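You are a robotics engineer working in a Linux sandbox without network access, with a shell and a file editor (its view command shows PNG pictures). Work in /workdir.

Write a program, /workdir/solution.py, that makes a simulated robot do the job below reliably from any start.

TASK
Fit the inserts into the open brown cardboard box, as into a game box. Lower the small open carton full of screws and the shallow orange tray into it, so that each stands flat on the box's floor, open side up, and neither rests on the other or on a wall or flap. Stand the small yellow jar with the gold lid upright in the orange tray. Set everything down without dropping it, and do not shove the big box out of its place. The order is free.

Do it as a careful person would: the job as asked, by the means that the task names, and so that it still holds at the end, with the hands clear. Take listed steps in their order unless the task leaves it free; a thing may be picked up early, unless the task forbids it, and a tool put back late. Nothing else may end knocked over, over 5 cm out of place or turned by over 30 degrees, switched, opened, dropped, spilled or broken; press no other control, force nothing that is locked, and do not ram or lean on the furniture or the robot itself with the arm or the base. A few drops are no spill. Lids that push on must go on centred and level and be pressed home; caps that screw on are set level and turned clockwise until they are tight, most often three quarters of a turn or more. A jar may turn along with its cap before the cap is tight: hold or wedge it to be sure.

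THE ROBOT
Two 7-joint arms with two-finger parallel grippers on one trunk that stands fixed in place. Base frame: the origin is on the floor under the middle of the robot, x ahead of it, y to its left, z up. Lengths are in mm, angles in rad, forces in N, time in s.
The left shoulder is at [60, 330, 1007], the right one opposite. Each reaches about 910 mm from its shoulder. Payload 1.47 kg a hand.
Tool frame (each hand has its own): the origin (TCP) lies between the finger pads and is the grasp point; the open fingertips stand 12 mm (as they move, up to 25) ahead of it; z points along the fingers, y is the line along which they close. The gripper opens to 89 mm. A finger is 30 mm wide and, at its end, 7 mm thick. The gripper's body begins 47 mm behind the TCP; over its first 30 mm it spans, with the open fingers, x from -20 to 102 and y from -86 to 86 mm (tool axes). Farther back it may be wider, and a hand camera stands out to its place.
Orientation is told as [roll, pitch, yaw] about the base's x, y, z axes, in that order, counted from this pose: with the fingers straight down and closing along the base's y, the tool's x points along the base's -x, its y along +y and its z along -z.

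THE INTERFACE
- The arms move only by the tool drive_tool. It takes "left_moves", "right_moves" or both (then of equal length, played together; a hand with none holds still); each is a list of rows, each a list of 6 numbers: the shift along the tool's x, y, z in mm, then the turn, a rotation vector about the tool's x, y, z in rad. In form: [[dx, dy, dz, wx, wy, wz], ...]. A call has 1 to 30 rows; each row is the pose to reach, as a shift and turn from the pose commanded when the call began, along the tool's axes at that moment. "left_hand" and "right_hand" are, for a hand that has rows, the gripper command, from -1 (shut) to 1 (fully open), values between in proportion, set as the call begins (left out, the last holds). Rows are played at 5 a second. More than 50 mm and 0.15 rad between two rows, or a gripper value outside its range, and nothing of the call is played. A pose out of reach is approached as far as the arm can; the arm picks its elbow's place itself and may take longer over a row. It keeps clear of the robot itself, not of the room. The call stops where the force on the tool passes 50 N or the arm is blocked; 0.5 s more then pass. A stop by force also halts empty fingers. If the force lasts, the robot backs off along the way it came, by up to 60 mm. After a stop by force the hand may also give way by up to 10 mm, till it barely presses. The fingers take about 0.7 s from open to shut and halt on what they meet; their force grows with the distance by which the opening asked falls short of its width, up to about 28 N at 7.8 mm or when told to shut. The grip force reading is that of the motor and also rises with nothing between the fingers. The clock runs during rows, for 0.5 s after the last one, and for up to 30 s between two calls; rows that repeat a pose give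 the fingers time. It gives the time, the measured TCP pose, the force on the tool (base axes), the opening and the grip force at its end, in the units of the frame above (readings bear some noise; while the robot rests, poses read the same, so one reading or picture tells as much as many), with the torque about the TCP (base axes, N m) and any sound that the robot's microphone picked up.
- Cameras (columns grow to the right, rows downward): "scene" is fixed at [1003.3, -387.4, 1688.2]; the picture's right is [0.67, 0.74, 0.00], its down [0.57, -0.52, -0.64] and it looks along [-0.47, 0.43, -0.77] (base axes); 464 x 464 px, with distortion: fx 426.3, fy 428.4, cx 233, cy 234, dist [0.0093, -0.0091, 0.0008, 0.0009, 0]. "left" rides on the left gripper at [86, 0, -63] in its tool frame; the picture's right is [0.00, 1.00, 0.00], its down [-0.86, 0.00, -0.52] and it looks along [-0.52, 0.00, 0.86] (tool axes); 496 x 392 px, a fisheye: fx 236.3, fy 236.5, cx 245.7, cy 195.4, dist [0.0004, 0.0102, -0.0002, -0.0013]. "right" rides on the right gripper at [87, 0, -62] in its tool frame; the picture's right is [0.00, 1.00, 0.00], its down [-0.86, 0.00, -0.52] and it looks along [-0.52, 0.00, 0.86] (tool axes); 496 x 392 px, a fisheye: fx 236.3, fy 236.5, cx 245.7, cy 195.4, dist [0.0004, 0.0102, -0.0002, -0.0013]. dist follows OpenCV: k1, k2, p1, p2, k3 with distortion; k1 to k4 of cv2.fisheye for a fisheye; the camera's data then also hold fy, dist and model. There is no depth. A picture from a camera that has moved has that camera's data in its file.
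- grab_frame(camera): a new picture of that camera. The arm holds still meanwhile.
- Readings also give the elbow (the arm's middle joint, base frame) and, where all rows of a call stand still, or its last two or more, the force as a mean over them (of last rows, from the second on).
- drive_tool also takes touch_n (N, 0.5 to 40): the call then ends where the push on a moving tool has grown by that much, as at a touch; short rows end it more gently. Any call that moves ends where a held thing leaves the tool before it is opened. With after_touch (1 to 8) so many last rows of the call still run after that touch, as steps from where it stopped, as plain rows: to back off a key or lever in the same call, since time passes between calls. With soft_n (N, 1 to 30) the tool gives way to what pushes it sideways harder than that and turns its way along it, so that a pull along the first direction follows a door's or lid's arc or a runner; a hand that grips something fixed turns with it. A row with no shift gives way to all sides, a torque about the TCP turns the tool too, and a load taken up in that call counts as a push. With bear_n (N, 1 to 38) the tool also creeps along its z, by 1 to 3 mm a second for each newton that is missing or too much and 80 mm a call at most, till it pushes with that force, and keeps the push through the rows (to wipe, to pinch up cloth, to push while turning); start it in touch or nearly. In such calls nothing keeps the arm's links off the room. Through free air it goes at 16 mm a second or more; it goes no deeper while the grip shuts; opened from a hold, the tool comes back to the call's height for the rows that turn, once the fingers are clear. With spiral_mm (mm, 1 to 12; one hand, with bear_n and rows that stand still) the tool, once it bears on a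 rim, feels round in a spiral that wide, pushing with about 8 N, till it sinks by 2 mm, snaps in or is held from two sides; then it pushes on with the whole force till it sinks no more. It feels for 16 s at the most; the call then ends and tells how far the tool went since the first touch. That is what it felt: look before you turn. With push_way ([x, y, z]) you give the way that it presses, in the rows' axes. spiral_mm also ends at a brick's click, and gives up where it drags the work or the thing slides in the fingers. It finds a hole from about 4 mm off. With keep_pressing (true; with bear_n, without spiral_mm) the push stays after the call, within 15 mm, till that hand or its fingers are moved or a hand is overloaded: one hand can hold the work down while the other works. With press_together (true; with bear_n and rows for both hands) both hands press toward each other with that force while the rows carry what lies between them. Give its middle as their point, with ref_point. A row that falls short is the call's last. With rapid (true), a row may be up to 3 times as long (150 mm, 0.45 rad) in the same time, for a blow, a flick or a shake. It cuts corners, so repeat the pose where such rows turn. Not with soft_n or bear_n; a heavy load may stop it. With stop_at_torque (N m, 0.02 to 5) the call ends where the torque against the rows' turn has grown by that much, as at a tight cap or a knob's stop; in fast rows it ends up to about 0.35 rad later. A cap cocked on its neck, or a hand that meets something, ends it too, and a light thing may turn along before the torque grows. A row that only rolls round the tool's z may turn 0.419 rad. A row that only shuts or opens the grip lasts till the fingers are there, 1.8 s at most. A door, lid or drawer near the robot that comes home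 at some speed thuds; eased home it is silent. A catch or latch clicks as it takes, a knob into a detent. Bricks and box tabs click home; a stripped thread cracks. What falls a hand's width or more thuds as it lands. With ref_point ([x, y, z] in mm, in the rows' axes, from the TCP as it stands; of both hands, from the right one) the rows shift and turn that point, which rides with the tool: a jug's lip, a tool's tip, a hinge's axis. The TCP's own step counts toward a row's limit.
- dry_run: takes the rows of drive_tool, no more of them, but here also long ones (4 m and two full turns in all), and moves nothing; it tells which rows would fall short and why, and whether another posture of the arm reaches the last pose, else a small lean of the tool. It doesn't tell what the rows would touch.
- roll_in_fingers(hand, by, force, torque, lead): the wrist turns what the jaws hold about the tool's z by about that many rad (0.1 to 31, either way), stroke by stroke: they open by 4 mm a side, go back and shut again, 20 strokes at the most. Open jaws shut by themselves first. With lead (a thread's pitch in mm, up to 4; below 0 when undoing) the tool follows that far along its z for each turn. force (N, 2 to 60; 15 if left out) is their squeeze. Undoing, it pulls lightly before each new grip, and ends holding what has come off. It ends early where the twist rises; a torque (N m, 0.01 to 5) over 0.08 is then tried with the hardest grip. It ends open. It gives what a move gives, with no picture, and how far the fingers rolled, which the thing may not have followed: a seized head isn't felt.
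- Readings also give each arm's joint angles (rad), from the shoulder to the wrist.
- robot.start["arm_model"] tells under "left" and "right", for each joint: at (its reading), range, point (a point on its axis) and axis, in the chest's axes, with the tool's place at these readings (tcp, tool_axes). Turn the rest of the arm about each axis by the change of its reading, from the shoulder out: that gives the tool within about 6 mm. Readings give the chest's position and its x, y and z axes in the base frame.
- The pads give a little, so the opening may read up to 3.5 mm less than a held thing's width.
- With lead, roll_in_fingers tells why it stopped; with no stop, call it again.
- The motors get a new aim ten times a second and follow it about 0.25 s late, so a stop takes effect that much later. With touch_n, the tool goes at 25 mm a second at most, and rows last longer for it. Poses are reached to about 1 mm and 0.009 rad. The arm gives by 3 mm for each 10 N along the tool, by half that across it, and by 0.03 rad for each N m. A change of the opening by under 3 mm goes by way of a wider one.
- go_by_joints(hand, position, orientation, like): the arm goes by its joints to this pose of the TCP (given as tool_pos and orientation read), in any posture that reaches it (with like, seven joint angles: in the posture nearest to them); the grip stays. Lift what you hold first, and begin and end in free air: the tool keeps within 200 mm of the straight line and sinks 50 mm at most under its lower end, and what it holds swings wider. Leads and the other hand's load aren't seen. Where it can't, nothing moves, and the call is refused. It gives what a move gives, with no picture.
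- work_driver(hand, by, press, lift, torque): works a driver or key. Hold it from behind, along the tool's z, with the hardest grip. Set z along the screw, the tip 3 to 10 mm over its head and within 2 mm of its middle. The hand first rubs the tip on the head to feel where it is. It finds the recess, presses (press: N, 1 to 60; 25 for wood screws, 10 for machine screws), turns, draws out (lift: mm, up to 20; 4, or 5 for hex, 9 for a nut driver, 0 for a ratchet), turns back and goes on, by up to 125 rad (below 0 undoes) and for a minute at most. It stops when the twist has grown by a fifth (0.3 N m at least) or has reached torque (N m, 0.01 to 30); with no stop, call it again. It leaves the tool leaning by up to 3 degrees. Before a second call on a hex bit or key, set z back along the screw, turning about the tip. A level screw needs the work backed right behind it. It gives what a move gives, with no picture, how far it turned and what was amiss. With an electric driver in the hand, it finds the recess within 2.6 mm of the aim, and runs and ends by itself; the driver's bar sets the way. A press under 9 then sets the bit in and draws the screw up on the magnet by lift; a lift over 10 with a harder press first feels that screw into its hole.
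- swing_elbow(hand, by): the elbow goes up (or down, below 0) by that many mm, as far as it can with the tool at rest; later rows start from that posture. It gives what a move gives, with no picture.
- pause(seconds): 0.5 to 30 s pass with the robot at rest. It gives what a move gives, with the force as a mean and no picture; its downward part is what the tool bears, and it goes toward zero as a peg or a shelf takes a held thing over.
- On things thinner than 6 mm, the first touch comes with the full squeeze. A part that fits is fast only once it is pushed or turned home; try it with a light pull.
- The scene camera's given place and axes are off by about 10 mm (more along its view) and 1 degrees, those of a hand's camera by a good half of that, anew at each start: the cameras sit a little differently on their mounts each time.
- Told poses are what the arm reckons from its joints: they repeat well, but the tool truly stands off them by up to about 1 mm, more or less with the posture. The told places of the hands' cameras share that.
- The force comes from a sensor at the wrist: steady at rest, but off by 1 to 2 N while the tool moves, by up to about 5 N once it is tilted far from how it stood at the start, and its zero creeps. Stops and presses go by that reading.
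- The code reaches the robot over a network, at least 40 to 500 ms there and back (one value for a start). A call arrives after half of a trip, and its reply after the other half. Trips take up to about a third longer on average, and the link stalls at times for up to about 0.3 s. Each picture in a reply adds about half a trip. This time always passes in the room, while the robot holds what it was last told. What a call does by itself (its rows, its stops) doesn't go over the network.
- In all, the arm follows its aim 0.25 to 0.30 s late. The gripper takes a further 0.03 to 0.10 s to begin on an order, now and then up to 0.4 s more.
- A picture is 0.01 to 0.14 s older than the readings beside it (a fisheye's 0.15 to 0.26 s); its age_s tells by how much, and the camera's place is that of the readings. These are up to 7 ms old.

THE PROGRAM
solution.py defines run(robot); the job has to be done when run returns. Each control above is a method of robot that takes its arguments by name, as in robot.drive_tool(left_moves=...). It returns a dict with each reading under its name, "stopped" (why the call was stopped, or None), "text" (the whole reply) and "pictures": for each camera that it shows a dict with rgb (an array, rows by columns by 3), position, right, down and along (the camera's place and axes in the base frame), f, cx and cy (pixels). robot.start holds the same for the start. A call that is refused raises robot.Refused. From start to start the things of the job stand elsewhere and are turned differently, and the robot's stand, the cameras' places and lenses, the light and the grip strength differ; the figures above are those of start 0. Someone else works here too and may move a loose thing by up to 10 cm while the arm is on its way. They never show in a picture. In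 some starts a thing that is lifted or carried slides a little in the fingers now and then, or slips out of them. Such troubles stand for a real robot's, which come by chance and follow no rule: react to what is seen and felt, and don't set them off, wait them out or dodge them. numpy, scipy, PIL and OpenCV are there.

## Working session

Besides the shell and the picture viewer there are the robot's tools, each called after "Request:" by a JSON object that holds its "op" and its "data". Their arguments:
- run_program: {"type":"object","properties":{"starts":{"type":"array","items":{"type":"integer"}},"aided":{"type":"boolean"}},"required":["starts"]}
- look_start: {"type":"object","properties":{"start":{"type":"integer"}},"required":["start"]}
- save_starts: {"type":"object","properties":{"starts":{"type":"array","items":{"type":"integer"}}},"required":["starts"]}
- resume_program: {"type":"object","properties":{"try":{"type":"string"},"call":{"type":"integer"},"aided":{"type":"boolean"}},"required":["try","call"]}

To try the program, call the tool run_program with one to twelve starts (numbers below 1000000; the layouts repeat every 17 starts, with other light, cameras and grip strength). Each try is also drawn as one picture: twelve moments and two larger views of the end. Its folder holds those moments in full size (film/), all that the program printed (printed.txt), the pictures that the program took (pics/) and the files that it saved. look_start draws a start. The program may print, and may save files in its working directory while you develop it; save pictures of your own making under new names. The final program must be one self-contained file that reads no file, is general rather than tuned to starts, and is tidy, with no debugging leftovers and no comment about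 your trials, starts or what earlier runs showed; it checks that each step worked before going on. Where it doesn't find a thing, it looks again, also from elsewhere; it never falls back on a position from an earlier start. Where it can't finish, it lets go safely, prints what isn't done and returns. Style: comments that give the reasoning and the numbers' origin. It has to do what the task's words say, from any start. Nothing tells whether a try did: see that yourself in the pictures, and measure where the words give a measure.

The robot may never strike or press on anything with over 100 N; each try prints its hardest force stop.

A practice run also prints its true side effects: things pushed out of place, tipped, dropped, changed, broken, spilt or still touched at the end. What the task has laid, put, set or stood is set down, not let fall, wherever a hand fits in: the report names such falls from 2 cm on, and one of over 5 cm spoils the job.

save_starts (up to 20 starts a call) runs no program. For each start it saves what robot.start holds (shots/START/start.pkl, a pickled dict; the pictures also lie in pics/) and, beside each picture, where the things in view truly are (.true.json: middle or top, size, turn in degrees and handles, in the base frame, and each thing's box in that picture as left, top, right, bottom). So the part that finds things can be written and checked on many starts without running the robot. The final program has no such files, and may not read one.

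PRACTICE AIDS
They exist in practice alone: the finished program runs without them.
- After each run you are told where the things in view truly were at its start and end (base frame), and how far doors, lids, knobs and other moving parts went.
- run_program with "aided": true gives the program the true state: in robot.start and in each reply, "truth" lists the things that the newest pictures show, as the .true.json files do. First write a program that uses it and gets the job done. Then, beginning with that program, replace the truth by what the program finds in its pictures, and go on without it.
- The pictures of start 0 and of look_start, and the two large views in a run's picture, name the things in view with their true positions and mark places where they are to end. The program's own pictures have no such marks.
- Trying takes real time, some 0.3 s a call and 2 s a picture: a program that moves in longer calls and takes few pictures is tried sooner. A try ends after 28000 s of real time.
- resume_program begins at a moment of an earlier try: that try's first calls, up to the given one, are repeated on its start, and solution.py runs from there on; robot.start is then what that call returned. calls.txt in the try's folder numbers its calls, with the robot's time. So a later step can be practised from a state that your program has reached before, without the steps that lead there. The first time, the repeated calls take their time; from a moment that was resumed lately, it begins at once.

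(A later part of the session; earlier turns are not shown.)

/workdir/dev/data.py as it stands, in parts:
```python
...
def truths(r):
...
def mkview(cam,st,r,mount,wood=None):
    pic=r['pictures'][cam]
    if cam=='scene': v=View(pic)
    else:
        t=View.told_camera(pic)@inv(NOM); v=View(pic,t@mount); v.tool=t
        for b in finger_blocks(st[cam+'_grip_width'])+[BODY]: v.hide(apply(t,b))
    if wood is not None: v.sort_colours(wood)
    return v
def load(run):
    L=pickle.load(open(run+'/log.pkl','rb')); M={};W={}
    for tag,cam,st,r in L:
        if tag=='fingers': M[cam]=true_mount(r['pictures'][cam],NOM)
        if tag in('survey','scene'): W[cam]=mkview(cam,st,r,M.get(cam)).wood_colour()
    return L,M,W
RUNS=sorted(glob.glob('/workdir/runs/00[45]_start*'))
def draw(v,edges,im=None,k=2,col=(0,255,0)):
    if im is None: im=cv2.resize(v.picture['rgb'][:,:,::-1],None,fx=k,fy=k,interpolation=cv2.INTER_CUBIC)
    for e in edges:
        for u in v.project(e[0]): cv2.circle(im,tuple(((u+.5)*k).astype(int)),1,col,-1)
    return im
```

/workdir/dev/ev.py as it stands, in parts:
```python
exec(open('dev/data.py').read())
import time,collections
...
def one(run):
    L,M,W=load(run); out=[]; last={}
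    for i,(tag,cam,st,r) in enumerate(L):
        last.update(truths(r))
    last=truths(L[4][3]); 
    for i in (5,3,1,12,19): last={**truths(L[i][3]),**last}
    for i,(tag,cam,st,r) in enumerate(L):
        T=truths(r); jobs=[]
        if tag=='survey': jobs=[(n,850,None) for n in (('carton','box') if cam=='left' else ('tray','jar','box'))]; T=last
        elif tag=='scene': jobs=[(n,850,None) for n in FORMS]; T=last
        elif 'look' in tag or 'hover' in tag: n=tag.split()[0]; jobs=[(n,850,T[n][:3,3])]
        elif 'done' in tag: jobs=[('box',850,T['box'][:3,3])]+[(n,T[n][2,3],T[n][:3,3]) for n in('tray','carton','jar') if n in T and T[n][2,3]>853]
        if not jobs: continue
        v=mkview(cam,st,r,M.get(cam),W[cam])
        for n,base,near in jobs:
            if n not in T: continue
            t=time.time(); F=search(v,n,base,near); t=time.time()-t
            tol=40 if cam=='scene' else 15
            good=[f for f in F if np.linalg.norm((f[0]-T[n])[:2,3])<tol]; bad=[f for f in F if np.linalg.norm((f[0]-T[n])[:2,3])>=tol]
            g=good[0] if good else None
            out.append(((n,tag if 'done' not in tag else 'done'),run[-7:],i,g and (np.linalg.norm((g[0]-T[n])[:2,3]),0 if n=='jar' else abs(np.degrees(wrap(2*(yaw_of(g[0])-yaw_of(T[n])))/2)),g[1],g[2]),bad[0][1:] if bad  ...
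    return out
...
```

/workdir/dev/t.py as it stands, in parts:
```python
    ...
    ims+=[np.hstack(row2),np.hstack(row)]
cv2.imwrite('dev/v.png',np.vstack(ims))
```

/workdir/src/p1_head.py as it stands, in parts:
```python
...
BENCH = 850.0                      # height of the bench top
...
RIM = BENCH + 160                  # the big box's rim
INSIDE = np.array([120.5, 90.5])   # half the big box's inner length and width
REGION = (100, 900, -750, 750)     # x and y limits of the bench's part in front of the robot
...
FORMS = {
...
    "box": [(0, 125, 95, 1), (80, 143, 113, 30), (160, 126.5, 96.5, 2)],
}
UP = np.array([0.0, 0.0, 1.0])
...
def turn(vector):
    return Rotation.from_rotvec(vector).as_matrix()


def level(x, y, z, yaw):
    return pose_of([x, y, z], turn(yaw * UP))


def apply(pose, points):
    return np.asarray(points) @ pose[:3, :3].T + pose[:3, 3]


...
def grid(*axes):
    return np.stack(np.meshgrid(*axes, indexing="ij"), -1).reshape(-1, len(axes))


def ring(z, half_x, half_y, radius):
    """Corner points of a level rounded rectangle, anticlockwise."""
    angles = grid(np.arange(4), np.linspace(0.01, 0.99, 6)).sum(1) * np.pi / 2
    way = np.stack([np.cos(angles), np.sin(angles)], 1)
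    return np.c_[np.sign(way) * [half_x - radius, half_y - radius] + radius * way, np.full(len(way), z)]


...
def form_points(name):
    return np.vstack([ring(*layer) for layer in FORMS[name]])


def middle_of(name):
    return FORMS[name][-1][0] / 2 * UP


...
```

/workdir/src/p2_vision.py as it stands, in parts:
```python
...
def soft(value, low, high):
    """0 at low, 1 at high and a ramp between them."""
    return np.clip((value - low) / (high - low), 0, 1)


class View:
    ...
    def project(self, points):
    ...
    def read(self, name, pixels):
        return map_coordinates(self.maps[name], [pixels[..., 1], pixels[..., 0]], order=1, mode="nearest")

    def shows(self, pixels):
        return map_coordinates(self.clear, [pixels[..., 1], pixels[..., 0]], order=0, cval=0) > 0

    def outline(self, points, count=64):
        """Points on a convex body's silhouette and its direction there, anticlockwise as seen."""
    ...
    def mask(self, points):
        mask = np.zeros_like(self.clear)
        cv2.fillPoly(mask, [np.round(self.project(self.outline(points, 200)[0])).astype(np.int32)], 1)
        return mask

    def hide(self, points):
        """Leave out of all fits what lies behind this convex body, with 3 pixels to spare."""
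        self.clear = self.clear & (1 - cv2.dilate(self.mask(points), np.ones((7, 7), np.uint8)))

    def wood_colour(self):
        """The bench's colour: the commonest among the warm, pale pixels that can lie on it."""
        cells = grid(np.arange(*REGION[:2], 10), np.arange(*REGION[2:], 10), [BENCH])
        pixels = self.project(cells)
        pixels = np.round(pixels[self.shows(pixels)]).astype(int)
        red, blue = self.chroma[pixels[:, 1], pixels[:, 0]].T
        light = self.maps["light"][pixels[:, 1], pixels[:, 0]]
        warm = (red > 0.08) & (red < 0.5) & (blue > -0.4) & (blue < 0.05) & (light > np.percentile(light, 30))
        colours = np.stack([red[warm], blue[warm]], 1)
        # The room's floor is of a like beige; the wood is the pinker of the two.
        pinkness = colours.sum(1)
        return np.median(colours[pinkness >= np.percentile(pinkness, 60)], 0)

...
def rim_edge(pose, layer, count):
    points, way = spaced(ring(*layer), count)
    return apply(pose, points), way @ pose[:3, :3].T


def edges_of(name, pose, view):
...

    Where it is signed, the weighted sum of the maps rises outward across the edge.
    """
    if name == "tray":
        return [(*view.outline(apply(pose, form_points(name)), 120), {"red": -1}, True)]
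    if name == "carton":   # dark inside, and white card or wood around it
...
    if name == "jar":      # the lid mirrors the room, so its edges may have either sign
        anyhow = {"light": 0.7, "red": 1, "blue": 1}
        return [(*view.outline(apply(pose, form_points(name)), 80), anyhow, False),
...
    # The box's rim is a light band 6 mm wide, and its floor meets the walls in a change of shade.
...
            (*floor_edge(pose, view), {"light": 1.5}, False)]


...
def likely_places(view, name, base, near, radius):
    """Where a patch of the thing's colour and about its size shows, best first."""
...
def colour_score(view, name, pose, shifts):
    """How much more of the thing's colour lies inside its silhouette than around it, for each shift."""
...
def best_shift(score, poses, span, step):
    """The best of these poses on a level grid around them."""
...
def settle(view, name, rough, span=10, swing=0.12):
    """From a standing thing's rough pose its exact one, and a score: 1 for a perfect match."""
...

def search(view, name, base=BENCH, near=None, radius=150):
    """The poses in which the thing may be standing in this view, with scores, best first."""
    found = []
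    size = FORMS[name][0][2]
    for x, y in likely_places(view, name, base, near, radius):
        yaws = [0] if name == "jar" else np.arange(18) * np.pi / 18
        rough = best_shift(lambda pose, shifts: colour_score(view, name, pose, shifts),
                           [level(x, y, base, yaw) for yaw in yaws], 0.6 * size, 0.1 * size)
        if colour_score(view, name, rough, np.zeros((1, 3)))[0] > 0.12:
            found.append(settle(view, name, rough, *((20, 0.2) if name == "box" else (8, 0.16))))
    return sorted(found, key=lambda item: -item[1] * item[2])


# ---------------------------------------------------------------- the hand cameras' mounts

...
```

```bash
cd /workdir; python3 - <<'E'
s=open('src/p2_vision.py').read()
a=s.index('def search(');b=s.index("# ---------------------------------------------------------------- the hand cameras' mounts")
s=s[:a]+'''def rough_things(view, name, base, near, radius):
    """Rough poses of a small thing, by the fit of its silhouette to the patches of its colour."""
    size = FORMS[name][0][2]
    yaws = [0] if name == "jar" else np.arange(18) * np.pi / 18
    for x, y in likely_places(view, name, base, near, radius):
        rough = best_shift(lambda pose, shifts: colour_score(view, name, pose, shifts),
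                           [level(x, y, base, yaw) for yaw in yaws], 0.6 * size, 0.1 * size)
        if colour_score(view, name, rough, np.zeros((1, 3)))[0] > 0.1:
            yield rough


def rough_boxes(view, near, radius):
    """Rough poses of the big box: where, at the rim's height, a light rectangle frames cardboard."""
    step = 3.0
    limits = np.reshape(REGION, (2, 2)) if near is None else near[:2, None] + np.array([-1, 1]) * (radius + 160)
    xs, ys = (np.arange(*limit, step) for limit in limits)
    cells = grid(xs, ys, [RIM]).reshape(len(xs), len(ys), 3)
    pixels = view.project(cells)
    shown = view.shows(pixels)
    slopes = np.array(np.gradient(cv2.GaussianBlur(view.read("light", pixels), (0, 0), 0.7)))
    slopes *= shown / (np.hypot(*slopes) + 0.05)
    colour = (view.read("box", pixels) - 0.4) * shown
    around = grid(*[np.arange(-52, 53) * step] * 2, [0]).reshape(105, 105, 3)
    yaws, scores = np.arange(0, np.pi, 0.035), []
    for yaw in yaws:
        beyond = (np.abs(around @ turn(yaw * UP))[..., :2] - INSIDE - 1).max(-1)
        inside = soft(-beyond, -step, step)
        score = cv2.filter2D(colour, -1, inside / inside.sum(), borderType=cv2.BORDER_CONSTANT)
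        for slope, outward in zip(slopes, np.gradient(-inside)):
            score += cv2.filter2D(slope, -1, outward * step / (4 * INSIDE.sum()), borderType=cv2.BORDER_CONSTANT)
        scores.append(score)
    score, which = np.max(scores, 0), np.argmax(scores, 0)
    peaks = score == maximum_filter(score, 9)
    for k in np.argsort(-score[peaks])[:4]:
        yield level(*cells[peaks][k, :2], BENCH, yaws[which[peaks][k]])


def search(view, name, base=BENCH, near=None, radius=150):
    """The poses in which the thing may be standing in this view, with scores, best first."""
    if name == "box":
        found = [settle(view, name, rough, 4, 0.02) for rough in rough_boxes(view, near, radius)]
    else:
        found = [settle(view, name, rough, 8, 0.16) for rough in rough_things(view, name, base, near, radius)]
    return sorted(found, key=lambda item: -item[1] * item[2])


'''+s[b:]
s=s.replace('''        return [(*rim_edge(pose, (54, 50.3, 31, 8), 120), {"light": 1}, True)]''','''        return [(*rim_edge(pose, (54, 50.3, 31, 8), 120), {"light": 1}, True),
                (*view.outline(apply(pose, form_points(name)), 60), {"red": 1.5, "blue": -1.5}, True)]''')
s=s.replace('''    def wood_colour''','''    def only_inside(self, box):
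        """This view with all left out that isn't seen through the big box's open top."""
        view = copy.copy(self)
        view.clear = self.clear & self.mask(apply(box, ring(160, *(INSIDE - 2), 1)))
        return view

    def wood_colour''')
open('src/p2_vision.py','w').write(s)
s=open('src/p1_head.py').read()
open('src/p1_head.py','w').write('import copy\n\n'+s)
s=open('dev/ev.py').read()
s=s.replace("F=search(v,n,base,near)","vv=v.only_inside(T['box']) if base>851 else v\n            if n=='tray' and 'jar done' in tag: vv.hide(apply(T['jar'],form_points('jar')))\n            F=search(vv,n,base,near)")
open('dev/ev.py','w').write(s)
E
time OMP_NUM_THREADS=1 python3 dev/ev.py | grep -v "tray.*\(look\|hover\|survey\)"
```

```text
('box', 'done') 29 / 30 err med/max 0.9 10.1 yaw 0.5 sup 0.53 col 0.54 prod 0.29 | bad [0.59 0.56] t 1.5 [('rt8', 11)]
('box', 'scene') 8 / 10 err med/max 14.3 39.8 yaw 52.0 sup 0.29 col 0.48 prod 0.14 | bad [0.45 0.54] t 3.8 [('rt2', 4), ('rt8', 4), ('rt9', 4)]
('box', 'survey') 10 / 20 err med/max 1.7 5.7 yaw 0.8 sup 0.66 col 0.58 prod 0.46 | bad [0.79 0.7 ] t 4.3 [('rt1', 3), ('t13', 3), ('t15', 1), ('t15', 3), ('rt4', 3), ('rt5', 1), ('rt5', 3), ('rt6', 3), ('rt8', 1), ('rt8', 3)]
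('carton', 'carton hover') 10 / 10 err med/max 1.3 1.8 yaw 0.6 sup 0.58 col 0.68 prod 0.39 | bad [0.36 0.14] t 0.5 []
('carton', 'carton look') 10 / 10 err med/max 1.4 2.7 yaw 0.8 sup 0.6 col 0.78 prod 0.54 | bad [0.36 0.26] t 0.5 []
('carton', 'done') 19 / 20 err med/max 7.7 13.8 yaw 4.1 sup 0.47 col 0.68 prod 0.34 | bad [0.61 0.83] t 0.2 [('rt5', 18)]
('carton', 'scene') 9 / 10 err med/max 18.1 27.1 yaw 6.1 sup 0.33 col 0.3 prod 0.1 | bad [0.46 0.51] t 1.0 [('t15', 4)]
('carton', 'survey') 10 / 10 err med/max 2.4 4.3 yaw 1.0 sup 0.71 col 0.49 prod 0.35 | bad [0.8  0.44] t 0.9 [('rt9', 1)]
('jar', 'done') 10 / 10 err med/max 1.4 2.4 yaw 0.0 sup 0.69 col 0.65 prod 0.45 | bad [0.67 0.1 ] t 0.2 []
('jar', 'jar hover') 9 / 10 err med/max 1.3 10.9 yaw 0.0 sup 0.26 col 0.56 prod 0.15 | bad [0.32 0.35] t 0.1 [('rt3', 20)]
('jar', 'jar look') 10 / 10 err med/max 1.2 1.7 yaw 0.0 sup 0.81 col 0.19 prod 0.18 | bad [0 0] t 0.1 []
('jar', 'scene') 9 / 10 err med/max 15.7 35.8 yaw 0.0 sup 0.35 col 0.33 prod 0.16 | bad [1.  0.3] t 0.3 [('rt1', 4), ('rt5', 4), ('rt6', 4)]
('jar', 'survey') 9 / 10 err med/max 1.6 2.3 yaw 0.0 sup 0.72 col 0.5 prod 0.44 | bad [0.49 0.62] t 0.3 [('rt3', 3)]
('tray', 'done') 24 / 24 err med/max 2.2 4.4 yaw 5.0 sup 0.71 col 0.73 prod 0.54 | bad [0.53 0.57] t 0.2 []
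('tray', 'scene') 9 / 10 err med/max 12.2 38.3 yaw 2.5 sup 0.6 col 0.59 prod 0.35 | bad [0.54 0.39] t 0.3 [('rt3', 4)]
real	1m34.135s
user	2m35.119s
sys	0m3.269s
```

```bash
cd /workdir; cat > dev/show.py <<'E'
exec(open('dev/data.py').read())
ims=[]
for a in sys.argv[1:]:
    s,i,n=a.split(':'); run=[r for r in RUNS if r.endswith('start'+s)][0]; L,M,W=load(run); tag,cam,st,r=L[int(i)]
    v=mkview(cam,st,r,M.get(cam),W[cam]); T=truths(r); base=T[n][2,3] if n in T else 850
    vv=v.only_inside(T['box']) if base>851 else v
    F=search(vv,n,base,T[n][:3,3] if n in T else None); im=None
    if n in T: im=draw(v,edges_of(n,T[n],v),k=1.5,col=(255,0,0))
    if F: im=draw(v,edges_of(n,F[0][0],v),im,k=1.5)
    print(a,[(f[0][:2,3].round(),round(f[1],2),round(f[2],2)) for f in F][:3],T.get(n,np.eye(4))[:2,3])
    c=v.project(apply(T[n],middle_of(n)))*1.5 if n!='box' else None
    ims.append(cv2.resize(im,(496,392),interpolation=cv2.INTER_AREA) if c is None else cv2.getRectSubPix(im,(496,392),tuple(c)))
while len(ims)%3: ims.append(ims[0]*0)
cv2.imwrite('dev/v.png',np.vstack([np.hstack(ims[i:i+3]) for i in range(0,len(ims),3)]))
E
python3 dev/show.py 8:11:box 15:1:box 5:18:carton 15:18:carton 3:20:jar 3:3:jar
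```

```text
8:11:box [(array([573.,  31.]), 0.59, np.float64(0.56)), (array([530.,  62.]), 0.46, np.float64(0.54)), (array([544.,  62.]), 0.34, np.float64(0.43))] [558.  32.]
15:1:box [(array([583., 123.]), 0.54, np.float64(0.36)), (array([564., 153.]), 0.26, np.float64(0.19)), (array([663., 159.]), 0.2, np.float64(0.23))] [580.  23.]
5:18:carton [(array([560.,  79.]), 0.61, np.float64(0.83))] [576.  81.]
15:18:carton [(array([544.,  55.]), 0.6, np.float64(0.78))] [557.  53.]
3:20:jar [(array([ 237., -401.]), 0.32, np.float64(0.35))] [ 250. -410.]
3:3:jar [(array([ 226., -410.]), 0.49, np.float64(0.62))] [ 250. -410.]
```

View /workdir/dev/v.png

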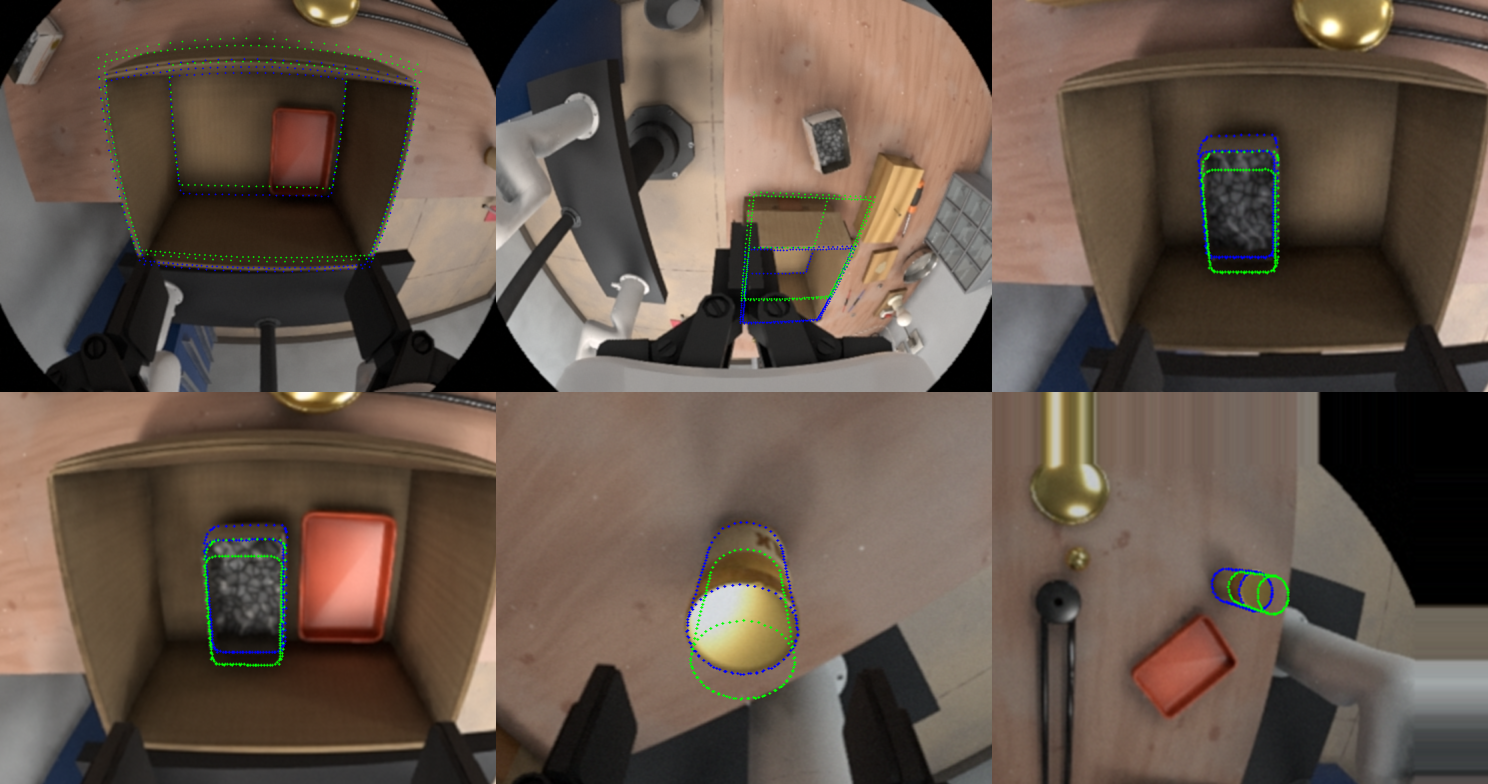

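```bash
cd /workdir && ls -la . src dev runs && cat src/p1_head.py
```

```text
.:
total 40
drwxr-xr-x  8 agent agent 4096 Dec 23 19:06 .
drwxr-xr-x 22 root  root  4096 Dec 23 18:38 ..
drwxr-xr-x  2 agent agent 4096 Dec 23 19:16 dev
drwxr-xr-x  2 agent agent 4096 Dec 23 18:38 pics
drwxr-xr-x 14 agent agent 4096 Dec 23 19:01 runs
drwxr-xr-x 19 agent agent 4096 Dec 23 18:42 shots
-rw-r--r--  1 agent agent 7133 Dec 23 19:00 solution.py
drwxr-xr-x  2 agent agent 4096 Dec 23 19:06 src
drwxr-xr-x  3 agent agent 4096 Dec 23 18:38 start0

dev:
total 15940
drwxr-xr-x 2 agent agent    4096 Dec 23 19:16 .
drwxr-xr-x 8 agent agent    4096 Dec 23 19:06 ..
-rw-r--r-- 1 agent agent    7133 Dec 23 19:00 a1.py
-rw-r--r-- 1 agent agent    2375 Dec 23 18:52 base.py
-rw-r--r-- 1 agent agent    1437 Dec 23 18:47 cam.py
-rw-r--r-- 1 agent agent    1949 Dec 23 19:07 data.py
-rw-r--r-- 1 agent agent    1367 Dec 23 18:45 e1.py
-rw-r--r-- 1 agent agent    2649 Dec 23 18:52 e2.py
-rw-r--r-- 1 agent agent    2202 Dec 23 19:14 ev.py
-rw-r--r-- 1 agent agent    3505 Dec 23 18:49 fing.py
-rw-r--r-- 1 agent agent     673 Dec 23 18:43 list.py
-rw-r--r-- 1 agent agent 2405969 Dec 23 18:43 m_left0.png
-rw-r--r-- 1 agent agent 2256259 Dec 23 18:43 m_left1.png
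-rw-r--r-- 1 agent agent 2468253 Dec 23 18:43 m_right0.png
-rw-r--r-- 1 agent agent 2094559 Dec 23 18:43 m_right1.png
-rw-r--r-- 1 agent agent 2967038 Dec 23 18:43 m_scene0.png
-rw-r--r-- 1 agent agent 2691098 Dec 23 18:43 m_scene1.png
-rw-r--r-- 1 agent agent     546 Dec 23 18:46 mlog.py
-rw-r--r-- 1 agent agent     483 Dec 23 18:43 mont.py
-rw-r--r-- 1 agent agent    1940 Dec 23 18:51 opt.py
-rw-r--r-- 1 agent agent    2290 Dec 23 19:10 shape.py
-rw-r--r-- 1 agent agent     927 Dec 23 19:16 show.py
-rw-r--r-- 1 agent agent     627 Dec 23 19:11 t.py
-rw-r--r-- 1 agent agent     837 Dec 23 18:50 t0.py
-rw-r--r-- 1 agent agent 1344725 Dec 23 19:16 v.png

runs:
total 56
drwxr-xr-x 14 agent agent 4096 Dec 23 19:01 .
drwxr-xr-x  8 agent agent 4096 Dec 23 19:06 ..
drwxr-xr-x  4 agent agent 4096 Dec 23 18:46 002_start0
drwxr-xr-x  4 agent agent 4096 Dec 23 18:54 003_start0
drwxr-xr-x  4 agent agent 4096 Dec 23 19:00 004_start1
drwxr-xr-x  4 agent agent 4096 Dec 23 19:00 004_start3
drwxr-xr-x  4 agent agent 4096 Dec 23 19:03 005_start13
drwxr-xr-x  4 agent agent 4096 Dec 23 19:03 005_start15
drwxr-xr-x  4 agent agent 4096 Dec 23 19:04 005_start2
drwxr-xr-x  4 agent agent 4096 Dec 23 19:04 005_start4
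drwxr-xr-x  4 agent agent 4096 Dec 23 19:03 005_start5
drwxr-xr-x  4 agent agent 4096 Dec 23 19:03 005_start6
drwxr-xr-x  4 agent agent 4096 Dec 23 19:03 005_start8
drwxr-xr-x  4 agent agent 4096 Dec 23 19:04 005_start9

src:
total 36
drwxr-xr-x 2 agent agent  4096 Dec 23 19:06 .
drwxr-xr-x 8 agent agent  4096 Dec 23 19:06 ..
-rw-r--r-- 1 agent agent  4406 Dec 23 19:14 p1_head.py
-rw-r--r-- 1 agent agent 18436 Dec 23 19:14 p2_vision.py
import copy

import cv2
import numpy as np
from scipy.ndimage import map_coordinates, maximum_filter
from scipy.spatial.transform import Rotation

# ---------------------------------------------------------------- measures (mm, rad, N)

BENCH = 850.0                      # height of the bench top
FLOOR = BENCH + 6                  # the big box's floor, over two layers of board
RIM = BENCH + 160                  # the big box's rim
INSIDE = np.array([120.5, 90.5])   # half the big box's inner length and width
REGION = (100, 900, -750, 750)     # x and y limits of the bench's part in front of the robot

# Each thing's own frame has its origin in the middle of its foot and x along its length.
# Its outer form is a stack of rounded rectangles: (height, half length, half width, corner radius).
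FORMS = {
    "tray": [(1, 61.5, 42.3, 7), (21, 59.7, 40.9, 5)],
    "carton": [(0, 53, 33, 3), (30, 55, 34, 6), (53, 51.5, 32, 6)],
    "jar": [(1, 21.2, 21.2, 21.2), (72.8, 21.9, 21.9, 21.9)],
    "box": [(0, 125, 95, 1), (80, 143, 113, 30), (160, 126.5, 96.5, 2)],
}

UP = np.array([0.0, 0.0, 1.0])
DOWN = np.diag([-1.0, 1.0, -1.0])  # the tool's axes at orientation [0, 0, 0]


# ---------------------------------------------------------------- geometry

def pose_of(place, axes=np.eye(3)):
    pose = np.eye(4)
    pose[:3, :3], pose[:3, 3] = axes, place
    return pose


def turn(vector):
    return Rotation.from_rotvec(vector).as_matrix()


def level(x, y, z, yaw):
    return pose_of([x, y, z], turn(yaw * UP))


def apply(pose, points):
    return np.asarray(points) @ pose[:3, :3].T + pose[:3, 3]


def inv(pose):
    return np.linalg.inv(pose)


def unit(vectors):
    return vectors / (np.linalg.norm(vectors, axis=-1, keepdims=True) + 1e-9)


def wrap(angle):
    return (angle + np.pi) % (2 * np.pi) - np.pi


def yaw_of(pose):
    """Heading of a thing or of the tool, from its y axis, which stays level when it pitches."""
    return np.arctan2(-pose[0, 1], pose[1, 1])


def tilt_of(pose):
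    return np.arccos(np.clip(pose[2, 2], -1, 1))


def grid(*axes):
    return np.stack(np.meshgrid(*axes, indexing="ij"), -1).reshape(-1, len(axes))


def ring(z, half_x, half_y, radius):
    """Corner points of a level rounded rectangle, anticlockwise."""
    angles = grid(np.arange(4), np.linspace(0.01, 0.99, 6)).sum(1) * np.pi / 2
    way = np.stack([np.cos(angles), np.sin(angles)], 1)
    return np.c_[np.sign(way) * [half_x - radius, half_y - radius] + radius * way, np.full(len(way), z)]


def spaced(loop, count):
    """Evenly spaced points on a closed polygon, and its direction at each."""
    sides = np.roll(loop, -1, 0) - loop
    ends = np.r_[0, np.cumsum(np.linalg.norm(sides, axis=1))]
    at = (np.arange(count) + 0.5) / count * ends[-1]
    side = np.searchsorted(ends, at) - 1
    way = unit(sides[side])
    return loop[side] + way * (at - ends[side])[:, None], way


def form_points(name):
    return np.vstack([ring(*layer) for layer in FORMS[name]])


def middle_of(name):
    return FORMS[name][-1][0] / 2 * UP


# ---------------------------------------------------------------- the gripper's shape

def finger_reach(opening):
    """How far the fingertips stand ahead of the TCP, and y and z of the outer knuckle.

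    The fingers ride on 55 mm links that lean out by 0.70 rad when open: that gives the
    stated 12 mm when open and 24.5 mm when shut. The knuckle swings with them.
    """
    lean = np.arcsin((35.5 - (89 - opening) / 2) / 55)
    swing = 1.08 - lean
    return 55 * np.cos(lean) - 30, 33.5 + 55 * np.cos(swing), -91 + 57 * np.sin(swing)


def finger_blocks(opening):
    """Corner points of the two fingers and of their links, in tool axes."""
    tip, knuckle_y, knuckle_z = finger_reach(opening)
    pad = opening / 2
    finger = grid([-15.5, 15.5], [pad, pad + 14], [tip - 42, tip])
    links = np.vstack([grid([-14, 14], [pad, pad + 20], [tip - 42]), grid([-8, 8], [knuckle_y], [knuckle_z]),
                       grid([-14, 14], [12, 50], [-60])])
    return [block * [1, side, 1] for side in (-1, 1) for block in (finger, links)]


# The rest of the hand in tool axes: its body, the camera and the block opposite the camera.
BODY = grid([-28, 28], [-53, 53], [-160, -47])
CAMERA = np.array([[x, y, z] for x, z in ((108.5, -88), (94, -65), (74, -79), (30, -125)) for y in (-13, 13)])
BACK_BLOCK = grid([-54, -25], [-22, 22], [-125, -81])
```

```bash
cd /workdir && cat src/p2_vision.py
```

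```text
# ---------------------------------------------------------------- pictures

def soft(value, low, high):
    """0 at low, 1 at high and a ramp between them."""
    return np.clip((value - low) / (high - low), 0, 1)


class View:
    """A picture with its camera, and its colours as measured against the bench's wood."""

    def __init__(self, picture, camera=None):
        self.picture = picture
        self.camera = camera if camera is not None else self.told_camera(picture)
        self.eye = self.camera[:3, 3]
        rgb = picture["rgb"].astype(np.float32)
        # Logarithms turn shade, exposure and colour cast into mere offsets.
        logs = np.log(cv2.GaussianBlur(rgb, (0, 0), 0.7) + 8)
        self.maps = {"light": logs.mean(2), "grey": cv2.GaussianBlur(rgb.mean(2), (0, 0), 0.6) / 100}
        self.chroma = np.stack([logs[..., 0] - logs[..., 1], logs[..., 2] - logs[..., 1]], -1)
        self.clear = np.ones(rgb.shape[:2], np.uint8)
        if picture.get("model") == "fisheye":
            rows, columns = np.indices(self.clear.shape)
            # The lens leaves the picture black from about 1.1 f outward.
            self.clear[np.hypot(columns - picture["cx"], rows - picture["cy"]) > 1.08 * picture["f"]] = 0

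    @staticmethod
    def told_camera(picture):
        axes = np.array([picture["right"], picture["down"], picture["along"]]).T
        return pose_of(picture["position"], Rotation.from_matrix(axes).as_matrix())

    def project(self, points):
        x, y, z = np.moveaxis((points - self.eye) @ self.camera[:3, :3], -1, 0)
        picture, k = self.picture, self.picture.get("dist", np.zeros(5))
        off = np.hypot(x, y) + 1e-9
        if picture.get("model") == "fisheye":
            angle = np.minimum(np.arctan2(off, z), 1.6)
            scale = angle * np.polyval([k[3], k[2], k[1], k[0], 1], angle ** 2) / off
        else:   # the tangential terms stay under a pixel and are left out
            slope = np.minimum(off / np.maximum(z, 1), 2)
            scale = slope * np.polyval([k[4], k[1], k[0], 1], slope ** 2) / off
        return np.stack([picture["f"] * x * scale + picture["cx"],
                         picture.get("fy", picture["f"]) * y * scale + picture["cy"]], -1)

    def read(self, name, pixels):
        return map_coordinates(self.maps[name], [pixels[..., 1], pixels[..., 0]], order=1, mode="nearest")

    def shows(self, pixels):
        return map_coordinates(self.clear, [pixels[..., 1], pixels[..., 0]], order=0, cval=0) > 0

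    def outline(self, points, count=64):
        """Points on a convex body's silhouette and its direction there, anticlockwise as seen."""
        ahead = unit(points.mean(0) - self.eye)
        across = unit(np.cross(self.camera[:3, 1], ahead))
        rays = points - self.eye
        flat = rays @ np.stack([across, np.cross(ahead, across)], 1) / np.maximum(rays @ ahead, 1)[:, None]
        hull = cv2.convexHull((flat * 1000).astype(np.float32), clockwise=True, returnPoints=False)
        return spaced(points[hull[:, 0]], count)

    def mask(self, points):
        mask = np.zeros_like(self.clear)
        cv2.fillPoly(mask, [np.round(self.project(self.outline(points, 200)[0])).astype(np.int32)], 1)
        return mask

    def hide(self, points):
        """Leave out of all fits what lies behind this convex body, with 3 pixels to spare."""
        self.clear = self.clear & (1 - cv2.dilate(self.mask(points), np.ones((7, 7), np.uint8)))

    def only_inside(self, box):
        """This view with all left out that isn't seen through the big box's open top."""
        view = copy.copy(self)
        view.clear = self.clear & self.mask(apply(box, ring(160, *(INSIDE - 2), 1)))
        return view

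    def wood_colour(self):
        """The bench's colour: the commonest among the warm, pale pixels that can lie on it."""
        cells = grid(np.arange(*REGION[:2], 10), np.arange(*REGION[2:], 10), [BENCH])
        pixels = self.project(cells)
        pixels = np.round(pixels[self.shows(pixels)]).astype(int)
        red, blue = self.chroma[pixels[:, 1], pixels[:, 0]].T
        light = self.maps["light"][pixels[:, 1], pixels[:, 0]]
        warm = (red > 0.08) & (red < 0.5) & (blue > -0.4) & (blue < 0.05) & (light > np.percentile(light, 30))
        colours = np.stack([red[warm], blue[warm]], 1)
        # The room's floor is of a like beige; the wood is the pinker of the two.
        pinkness = colours.sum(1)
        return np.median(colours[pinkness >= np.percentile(pinkness, 60)], 0)

    def sort_colours(self, wood):
        """For each thing a map of how much each pixel has its colour (0 to 1)."""
        red, blue = np.moveaxis(self.chroma - wood, -1, 0)
        light = self.maps["light"]
        neutral = soft(-red, 0.06, 0.16) * soft(blue, -0.2, -0.05)
        # The heap of screws is speckled whichever way one reads it; a mere edge is so only across itself.
        across, down = np.gradient(light)
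        xx, xy, yy = (cv2.GaussianBlur(part, (0, 0), 4) for part in (across ** 2, across * down, down ** 2))
        speckle = np.sqrt(np.maximum((xx + yy) / 2 - np.hypot((xx - yy) / 2, xy), 0))
        glare = soft(self.maps["grey"], 2.25, 2.45)   # the gold lid can mirror a lamp
        self.maps.update(
            red=red, blue=blue,
            tray=soft(red, 0.12, 0.4),
            carton=neutral * (0.5 + 0.5 * soft(speckle, 0.02, 0.045)),
            jar=np.maximum(soft(-blue, 0.15, 0.45) * soft(-red, -0.35, -0.15), 0.8 * glare),
            box=soft(-blue, 0.04, 0.14) * soft(blue, -0.65, -0.45) * soft(-red, -0.25, -0.1))


# ---------------------------------------------------------------- fitting edges

def rim_edge(pose, layer, count):
    points, way = spaced(ring(*layer), count)
    return apply(pose, points), way @ pose[:3, :3].T


def edges_of(name, pose, view):
    """A thing's telling edges: (points, anticlockwise directions, weights of the maps, signed).

    Where it is signed, the weighted sum of the maps rises outward across the edge.
    """
    if name == "tray":
        return [(*view.outline(apply(pose, form_points(name)), 120), {"red": -1}, True)]
    if name == "carton":   # dark inside, and white card or wood around it
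        return [(*rim_edge(pose, (54, 50.3, 31, 8), 120), {"light": 1}, True),
                (*view.outline(apply(pose, form_points(name)), 60), {"red": 1.5, "blue": -1.5}, True)]
    if name == "jar":      # the lid mirrors the room, so its edges may have either sign
        anyhow = {"light": 0.7, "red": 1, "blue": 1}
        return [(*view.outline(apply(pose, form_points(name)), 80), anyhow, False),
                (*rim_edge(pose, (72.5, 22, 22, 22), 50), anyhow, False)]
    # The box's rim is a light band 6 mm wide, and its floor meets the walls in a change of shade.
    return [(*rim_edge(pose, (160, *(INSIDE + 0.8), 1), 160), {"light": 1}, True),
            (*rim_edge(pose, (160, *(INSIDE + 6.2), 1), 100), {"light": 0.5, "red": 1.5, "blue": 1.5}, False),
            (*floor_edge(pose, view), {"light": 1.5}, False)]


def floor_edge(pose, view):
    points, way = rim_edge(pose, (6, *INSIDE, 1), 80)
    seen = seen_through_top(pose, view.eye, points)
    return points[seen], way[seen]


def seen_through_top(box, eye, points):
    """Whether the line from each point in the box to the eye passes inside the rim."""
    share = np.clip((RIM - points[..., 2]) / np.maximum(eye[2] - points[..., 2], 1), 0, 1)
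    crossing = apply(inv(box), points + share[..., None] * (eye - points))
    return np.all(np.abs(crossing[..., :2]) < INSIDE - 2, axis=-1)


def edge_normals(view, points, way):
    """Where edge points fall in the picture, and the edge's outward normal there."""
    pixels = view.project(points)
    along = unit(view.project(points + way) - pixels)
    return pixels, np.stack([-along[..., 1], along[..., 0]], -1)


def contrast(view, pixels, normals, weights, signed):
    steps = [weight * (view.read(name, pixels + 1.25 * normals) - view.read(name, pixels - 1.25 * normals))
             for name, weight in weights.items()]
    return sum(steps) if signed else np.sqrt(sum(step ** 2 for step in steps))


def edge_score(view, edges, shifts):
    """How well the picture's edges follow the model's, for each shift of the model."""
    total = 0
    for points, way, weights, signed in edges:
        pixels = view.project(points + shifts[:, None])
        steps = contrast(view, pixels, edge_normals(view, points, way)[1], weights, signed)
        total = total + (np.tanh(steps / 0.3) * view.shows(pixels)).sum(1)
    return total


def find_edges(view, edges, reach):
    """For each model point in sight the picture's edge within reach pixels along its normal."""
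    offsets = np.arange(-reach - 1, reach + 1.1, 0.25)
    found = []
    for points, way, weights, signed in edges:
        pixels, normals = edge_normals(view, points, way)
        line = pixels[:, None] + offsets[:, None] * normals[:, None]
        steps = contrast(view, line, normals[:, None], weights, signed)
        liked = steps * np.exp(-0.5 * (offsets / (1.2 * reach)) ** 2)   # of like edges, the nearer
        best = liked.argmax(1)
        peak = steps[np.arange(len(best)), best]
        crest = np.clip(steps - 0.7 * peak[:, None], 0, None) * (np.abs(offsets - offsets[best, None]) < 1.6)
        offset = crest @ offsets / (crest.sum(1) + 1e-9)
        weight = soft(peak, 0.04, 0.2) * (np.abs(offsets[best]) <= reach)
        columns = (points, pixels + offset[:, None] * normals, normals, weight)
        found.append([column[view.shows(line).all(1)] for column in columns])
    return [np.concatenate(column) for column in zip(*found)]


def fit(view, edges_at, start, leeway, pivot=(0, 0, 0), reaches=(6, 4, 3, 2, 2)):
    """Move a model till its edges lie on the picture's: gives its pose and the share that agree.

    leeway is how far it may be expected to move along and about its own axes, turning about pivot.
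    """
    leeway, pivot = np.array(leeway, float), np.array(pivot, float)

    def placed(move):
        axes = turn(move[3:] * leeway[3:])
        return start @ pose_of(move[:3] * leeway[:3] + pivot - axes @ pivot, axes)

    move = np.zeros(6)
    for reach in reaches:
        points, seen, normals, weight = find_edges(view, edges_at(placed(move)), reach)
        if len(points) < 20:
            return start, 0.0
        own = apply(inv(placed(move)), points)

        def misses(move):
            return ((view.project(apply(placed(move), own)) - seen) * normals).sum(1)

        for _ in range(3):
            miss = misses(move)
            slopes = np.stack([(misses(move + 1e-3 * axis) - miss) / 1e-3 for axis in np.eye(6)], 1)
            trust = weight / (1 + (miss / (0.4 * reach)) ** 2)
            move = move - np.linalg.solve(slopes.T * trust @ slopes + np.eye(6), slopes.T * trust @ miss + move)
    return placed(move), float(np.mean((np.abs(misses(move)) < 1.3) & (weight > 0.2)))


# ---------------------------------------------------------------- finding things

def likely_places(view, name, base, near, radius):
    """Where a patch of the thing's colour and about its size shows, best first."""
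    xs, ys = np.arange(*REGION[:2], 6.0), np.arange(*REGION[2:], 6.0)
    cells = grid(xs, ys, [base + middle_of(name)[2]]).reshape(len(xs), len(ys), 3)
    pixels = view.project(cells)
    shown = view.shows(pixels).astype(float)
    colour = view.read(name, pixels) * shown
    width = FORMS[name][0][2] / 6

    def mean_over(size):
        return cv2.GaussianBlur(colour, (0, 0), size) / np.maximum(cv2.GaussianBlur(shown, (0, 0), size), 0.5)

    patch = mean_over(0.7 * width) - 0.8 * mean_over(1.8 * width)
    if near is not None:
        patch[np.linalg.norm(cells[..., :2] - near[:2], axis=-1) > radius] = 0
    peaks = (patch == maximum_filter(patch, int(1.5 * width) + 2)) & (patch > 0.04)
    return cells[peaks][np.argsort(-patch[peaks])][:6, :2]


def colour_score(view, name, pose, shifts):
    """How much more of the thing's colour lies inside its silhouette than around it, for each shift."""
    edge, way = view.outline(apply(pose, form_points(name)), 40)
    outward, middle = unit(np.cross(edge - view.eye, way)), edge.mean(0)
    margin = 2 + FORMS[name][0][2] / 12
    # The tray's floor may be all glare, so its walls count the more.
    core = 0.15 if name == "tray" else 0.6
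    bands = [(edge - 0.7 * margin * outward, 1 - core), (middle + (edge - middle) * np.resize([[0.3], [0.65]], (40, 1)), core),
             (edge + margin * outward, -0.8)]
    score = 0
    for points, weight in bands:
        pixels = view.project(points + shifts[:, None])
        shown = view.shows(pixels)
        score = score + weight * (view.read(name, pixels) * shown).sum(1) / np.maximum(shown.sum(1), 26)
    return score


def best_shift(score, poses, span, step):
    """The best of these poses on a level grid around them."""
    offsets = np.arange(-span, span + step / 2, step)
    shifts = grid(offsets, offsets, [0])
    scores = np.array([score(pose, shifts) for pose in poses])
    which, where = np.unravel_index(scores.argmax(), scores.shape)
    return pose_of(shifts[where]) @ poses[which]


def settle(view, name, rough, span=10, swing=0.12):
    """From a standing thing's rough pose its exact one, and a score: 1 for a perfect match."""
    turns = [0] if name == "jar" else np.linspace(-swing, swing, 2 * int(swing / (0.02 if name == "box" else 0.04)) + 1)
    pose = best_shift(lambda pose, shifts: edge_score(view, edges_of(name, pose, view), shifts),
                      [rough @ level(0, 0, 0, angle) for angle in turns], span, 2.0)
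    # A little play in height and lean takes up what is left of the camera's own error.
    pose, support = fit(view, lambda pose: edges_of(name, pose, view), pose,
                        [10, 10, 0.3, 0, 0, 0 if name == "jar" else 0.1], reaches=(4, 3, 2, 2))
    pose = level(*pose[:2, 3], rough[2, 3], yaw_of(pose))
    return pose, support, colour_score(view, name, pose, np.zeros((1, 3)))[0]


def rough_things(view, name, base, near, radius):
    """Rough poses of a small thing, by the fit of its silhouette to the patches of its colour."""
    size = FORMS[name][0][2]
    yaws = [0] if name == "jar" else np.arange(18) * np.pi / 18
    for x, y in likely_places(view, name, base, near, radius):
        rough = best_shift(lambda pose, shifts: colour_score(view, name, pose, shifts),
                           [level(x, y, base, yaw) for yaw in yaws], 0.6 * size, 0.1 * size)
        if colour_score(view, name, rough, np.zeros((1, 3)))[0] > 0.1:
            yield rough


def rough_boxes(view, near, radius):
    """Rough poses of the big box: where, at the rim's height, a light rectangle frames cardboard."""
    step = 3.0
    limits = np.reshape(REGION, (2, 2)) if near is None else near[:2, None] + np.array([-1, 1]) * (radius + 160)
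    xs, ys = (np.arange(*limit, step) for limit in limits)
    cells = grid(xs, ys, [RIM]).reshape(len(xs), len(ys), 3)
    pixels = view.project(cells)
    shown = view.shows(pixels)
    slopes = np.array(np.gradient(cv2.GaussianBlur(view.read("light", pixels), (0, 0), 0.7)))
    slopes *= shown / (np.hypot(*slopes) + 0.05)
    colour = (view.read("box", pixels) - 0.4) * shown
    around = grid(*[np.arange(-52, 53) * step] * 2, [0]).reshape(105, 105, 3)
    yaws, scores = np.arange(0, np.pi, 0.035), []
    for yaw in yaws:
        beyond = (np.abs(around @ turn(yaw * UP))[..., :2] - INSIDE - 1).max(-1)
        inside = soft(-beyond, -step, step)
        score = cv2.filter2D(colour, -1, inside / inside.sum(), borderType=cv2.BORDER_CONSTANT)
        for slope, outward in zip(slopes, np.gradient(-inside)):
            score += cv2.filter2D(slope, -1, outward * step / (4 * INSIDE.sum()), borderType=cv2.BORDER_CONSTANT)
        scores.append(score)
    score, which = np.max(scores, 0), np.argmax(scores, 0)
    peaks = score == maximum_filter(score, 9)
    for k in np.argsort(-score[peaks])[:4]:
        yield level(*cells[peaks][k, :2], BENCH, yaws[which[peaks][k]])


def search(view, name, base=BENCH, near=None, radius=150):
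    """The poses in which the thing may be standing in this view, with scores, best first."""
    if name == "box":
        found = [settle(view, name, rough, 4, 0.02) for rough in rough_boxes(view, near, radius)]
    else:
        found = [settle(view, name, rough, 8, 0.16) for rough in rough_things(view, name, base, near, radius)]
    return sorted(found, key=lambda item: -item[1] * item[2])


# ---------------------------------------------------------------- the hand cameras' mounts

def finger_edges(pose):
    """The straight stretches of the open fingers' silhouette as the hand's camera sees them."""
    stretches = [((15.3, 47, 10.5), (15.3, 50.5, 10.5), 4),       # end of the finger
                 ((-11, 44.5, 10.6), (11, 44.5, 10.6), 8),        # end of the pad
                 ((-14.1, 44.5, -23), (-14.1, 44.5, 6), 10),      # far side of the pad
                 ((15.3, 52.1, 7), (15.3, 52.1, -3), 6),          # near side of the finger
                 ((8.2, 58.4, -5), (8.2, 58.4, -23), 8)]          # near side of its thick part
    points = np.vstack([np.linspace(start, end, count) for start, end, count in stretches])
    way = np.vstack([np.tile(unit(np.subtract(start, end)), (count, 1)) for start, end, count in stretches])
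    points, way = np.vstack([points, points * [1, -1, 1]]), np.vstack([way, way * [-1, 1, -1]])
    return [(apply(pose, points), way @ pose[:3, :3].T, {"grey": 2}, True)]


def true_mount(picture, told_mount):
    """The camera's true pose in tool axes, from where the open fingers appear; None if unclear.

    The told mount is off by some 6 mm and 0.01 rad, more than the room in the box allows.
    """
    view = View(picture, told_mount)
    shifts = grid(*[np.arange(-18, 18.1, 1.5)] * 3)
    (points, way, _, _), = finger_edges(np.eye(4))
    pixels, normals = view.project(points + shifts[:, None]), edge_normals(view, points, way)[1]
    darker = view.read("light", pixels + 3 * normals) - view.read("light", pixels - 3 * normals)
    start = pose_of(shifts[np.clip(darker, -0.7, 0.7).mean(1).argmax()])
    seen, support = fit(view, finger_edges, start, [10, 10, 10, 0.012, 0.012, 0.012],
                        pivot=view.eye - start[:3, 3], reaches=(4, 3, 2, 2))
    return inv(seen) @ told_mount if support > 0.7 else None
```

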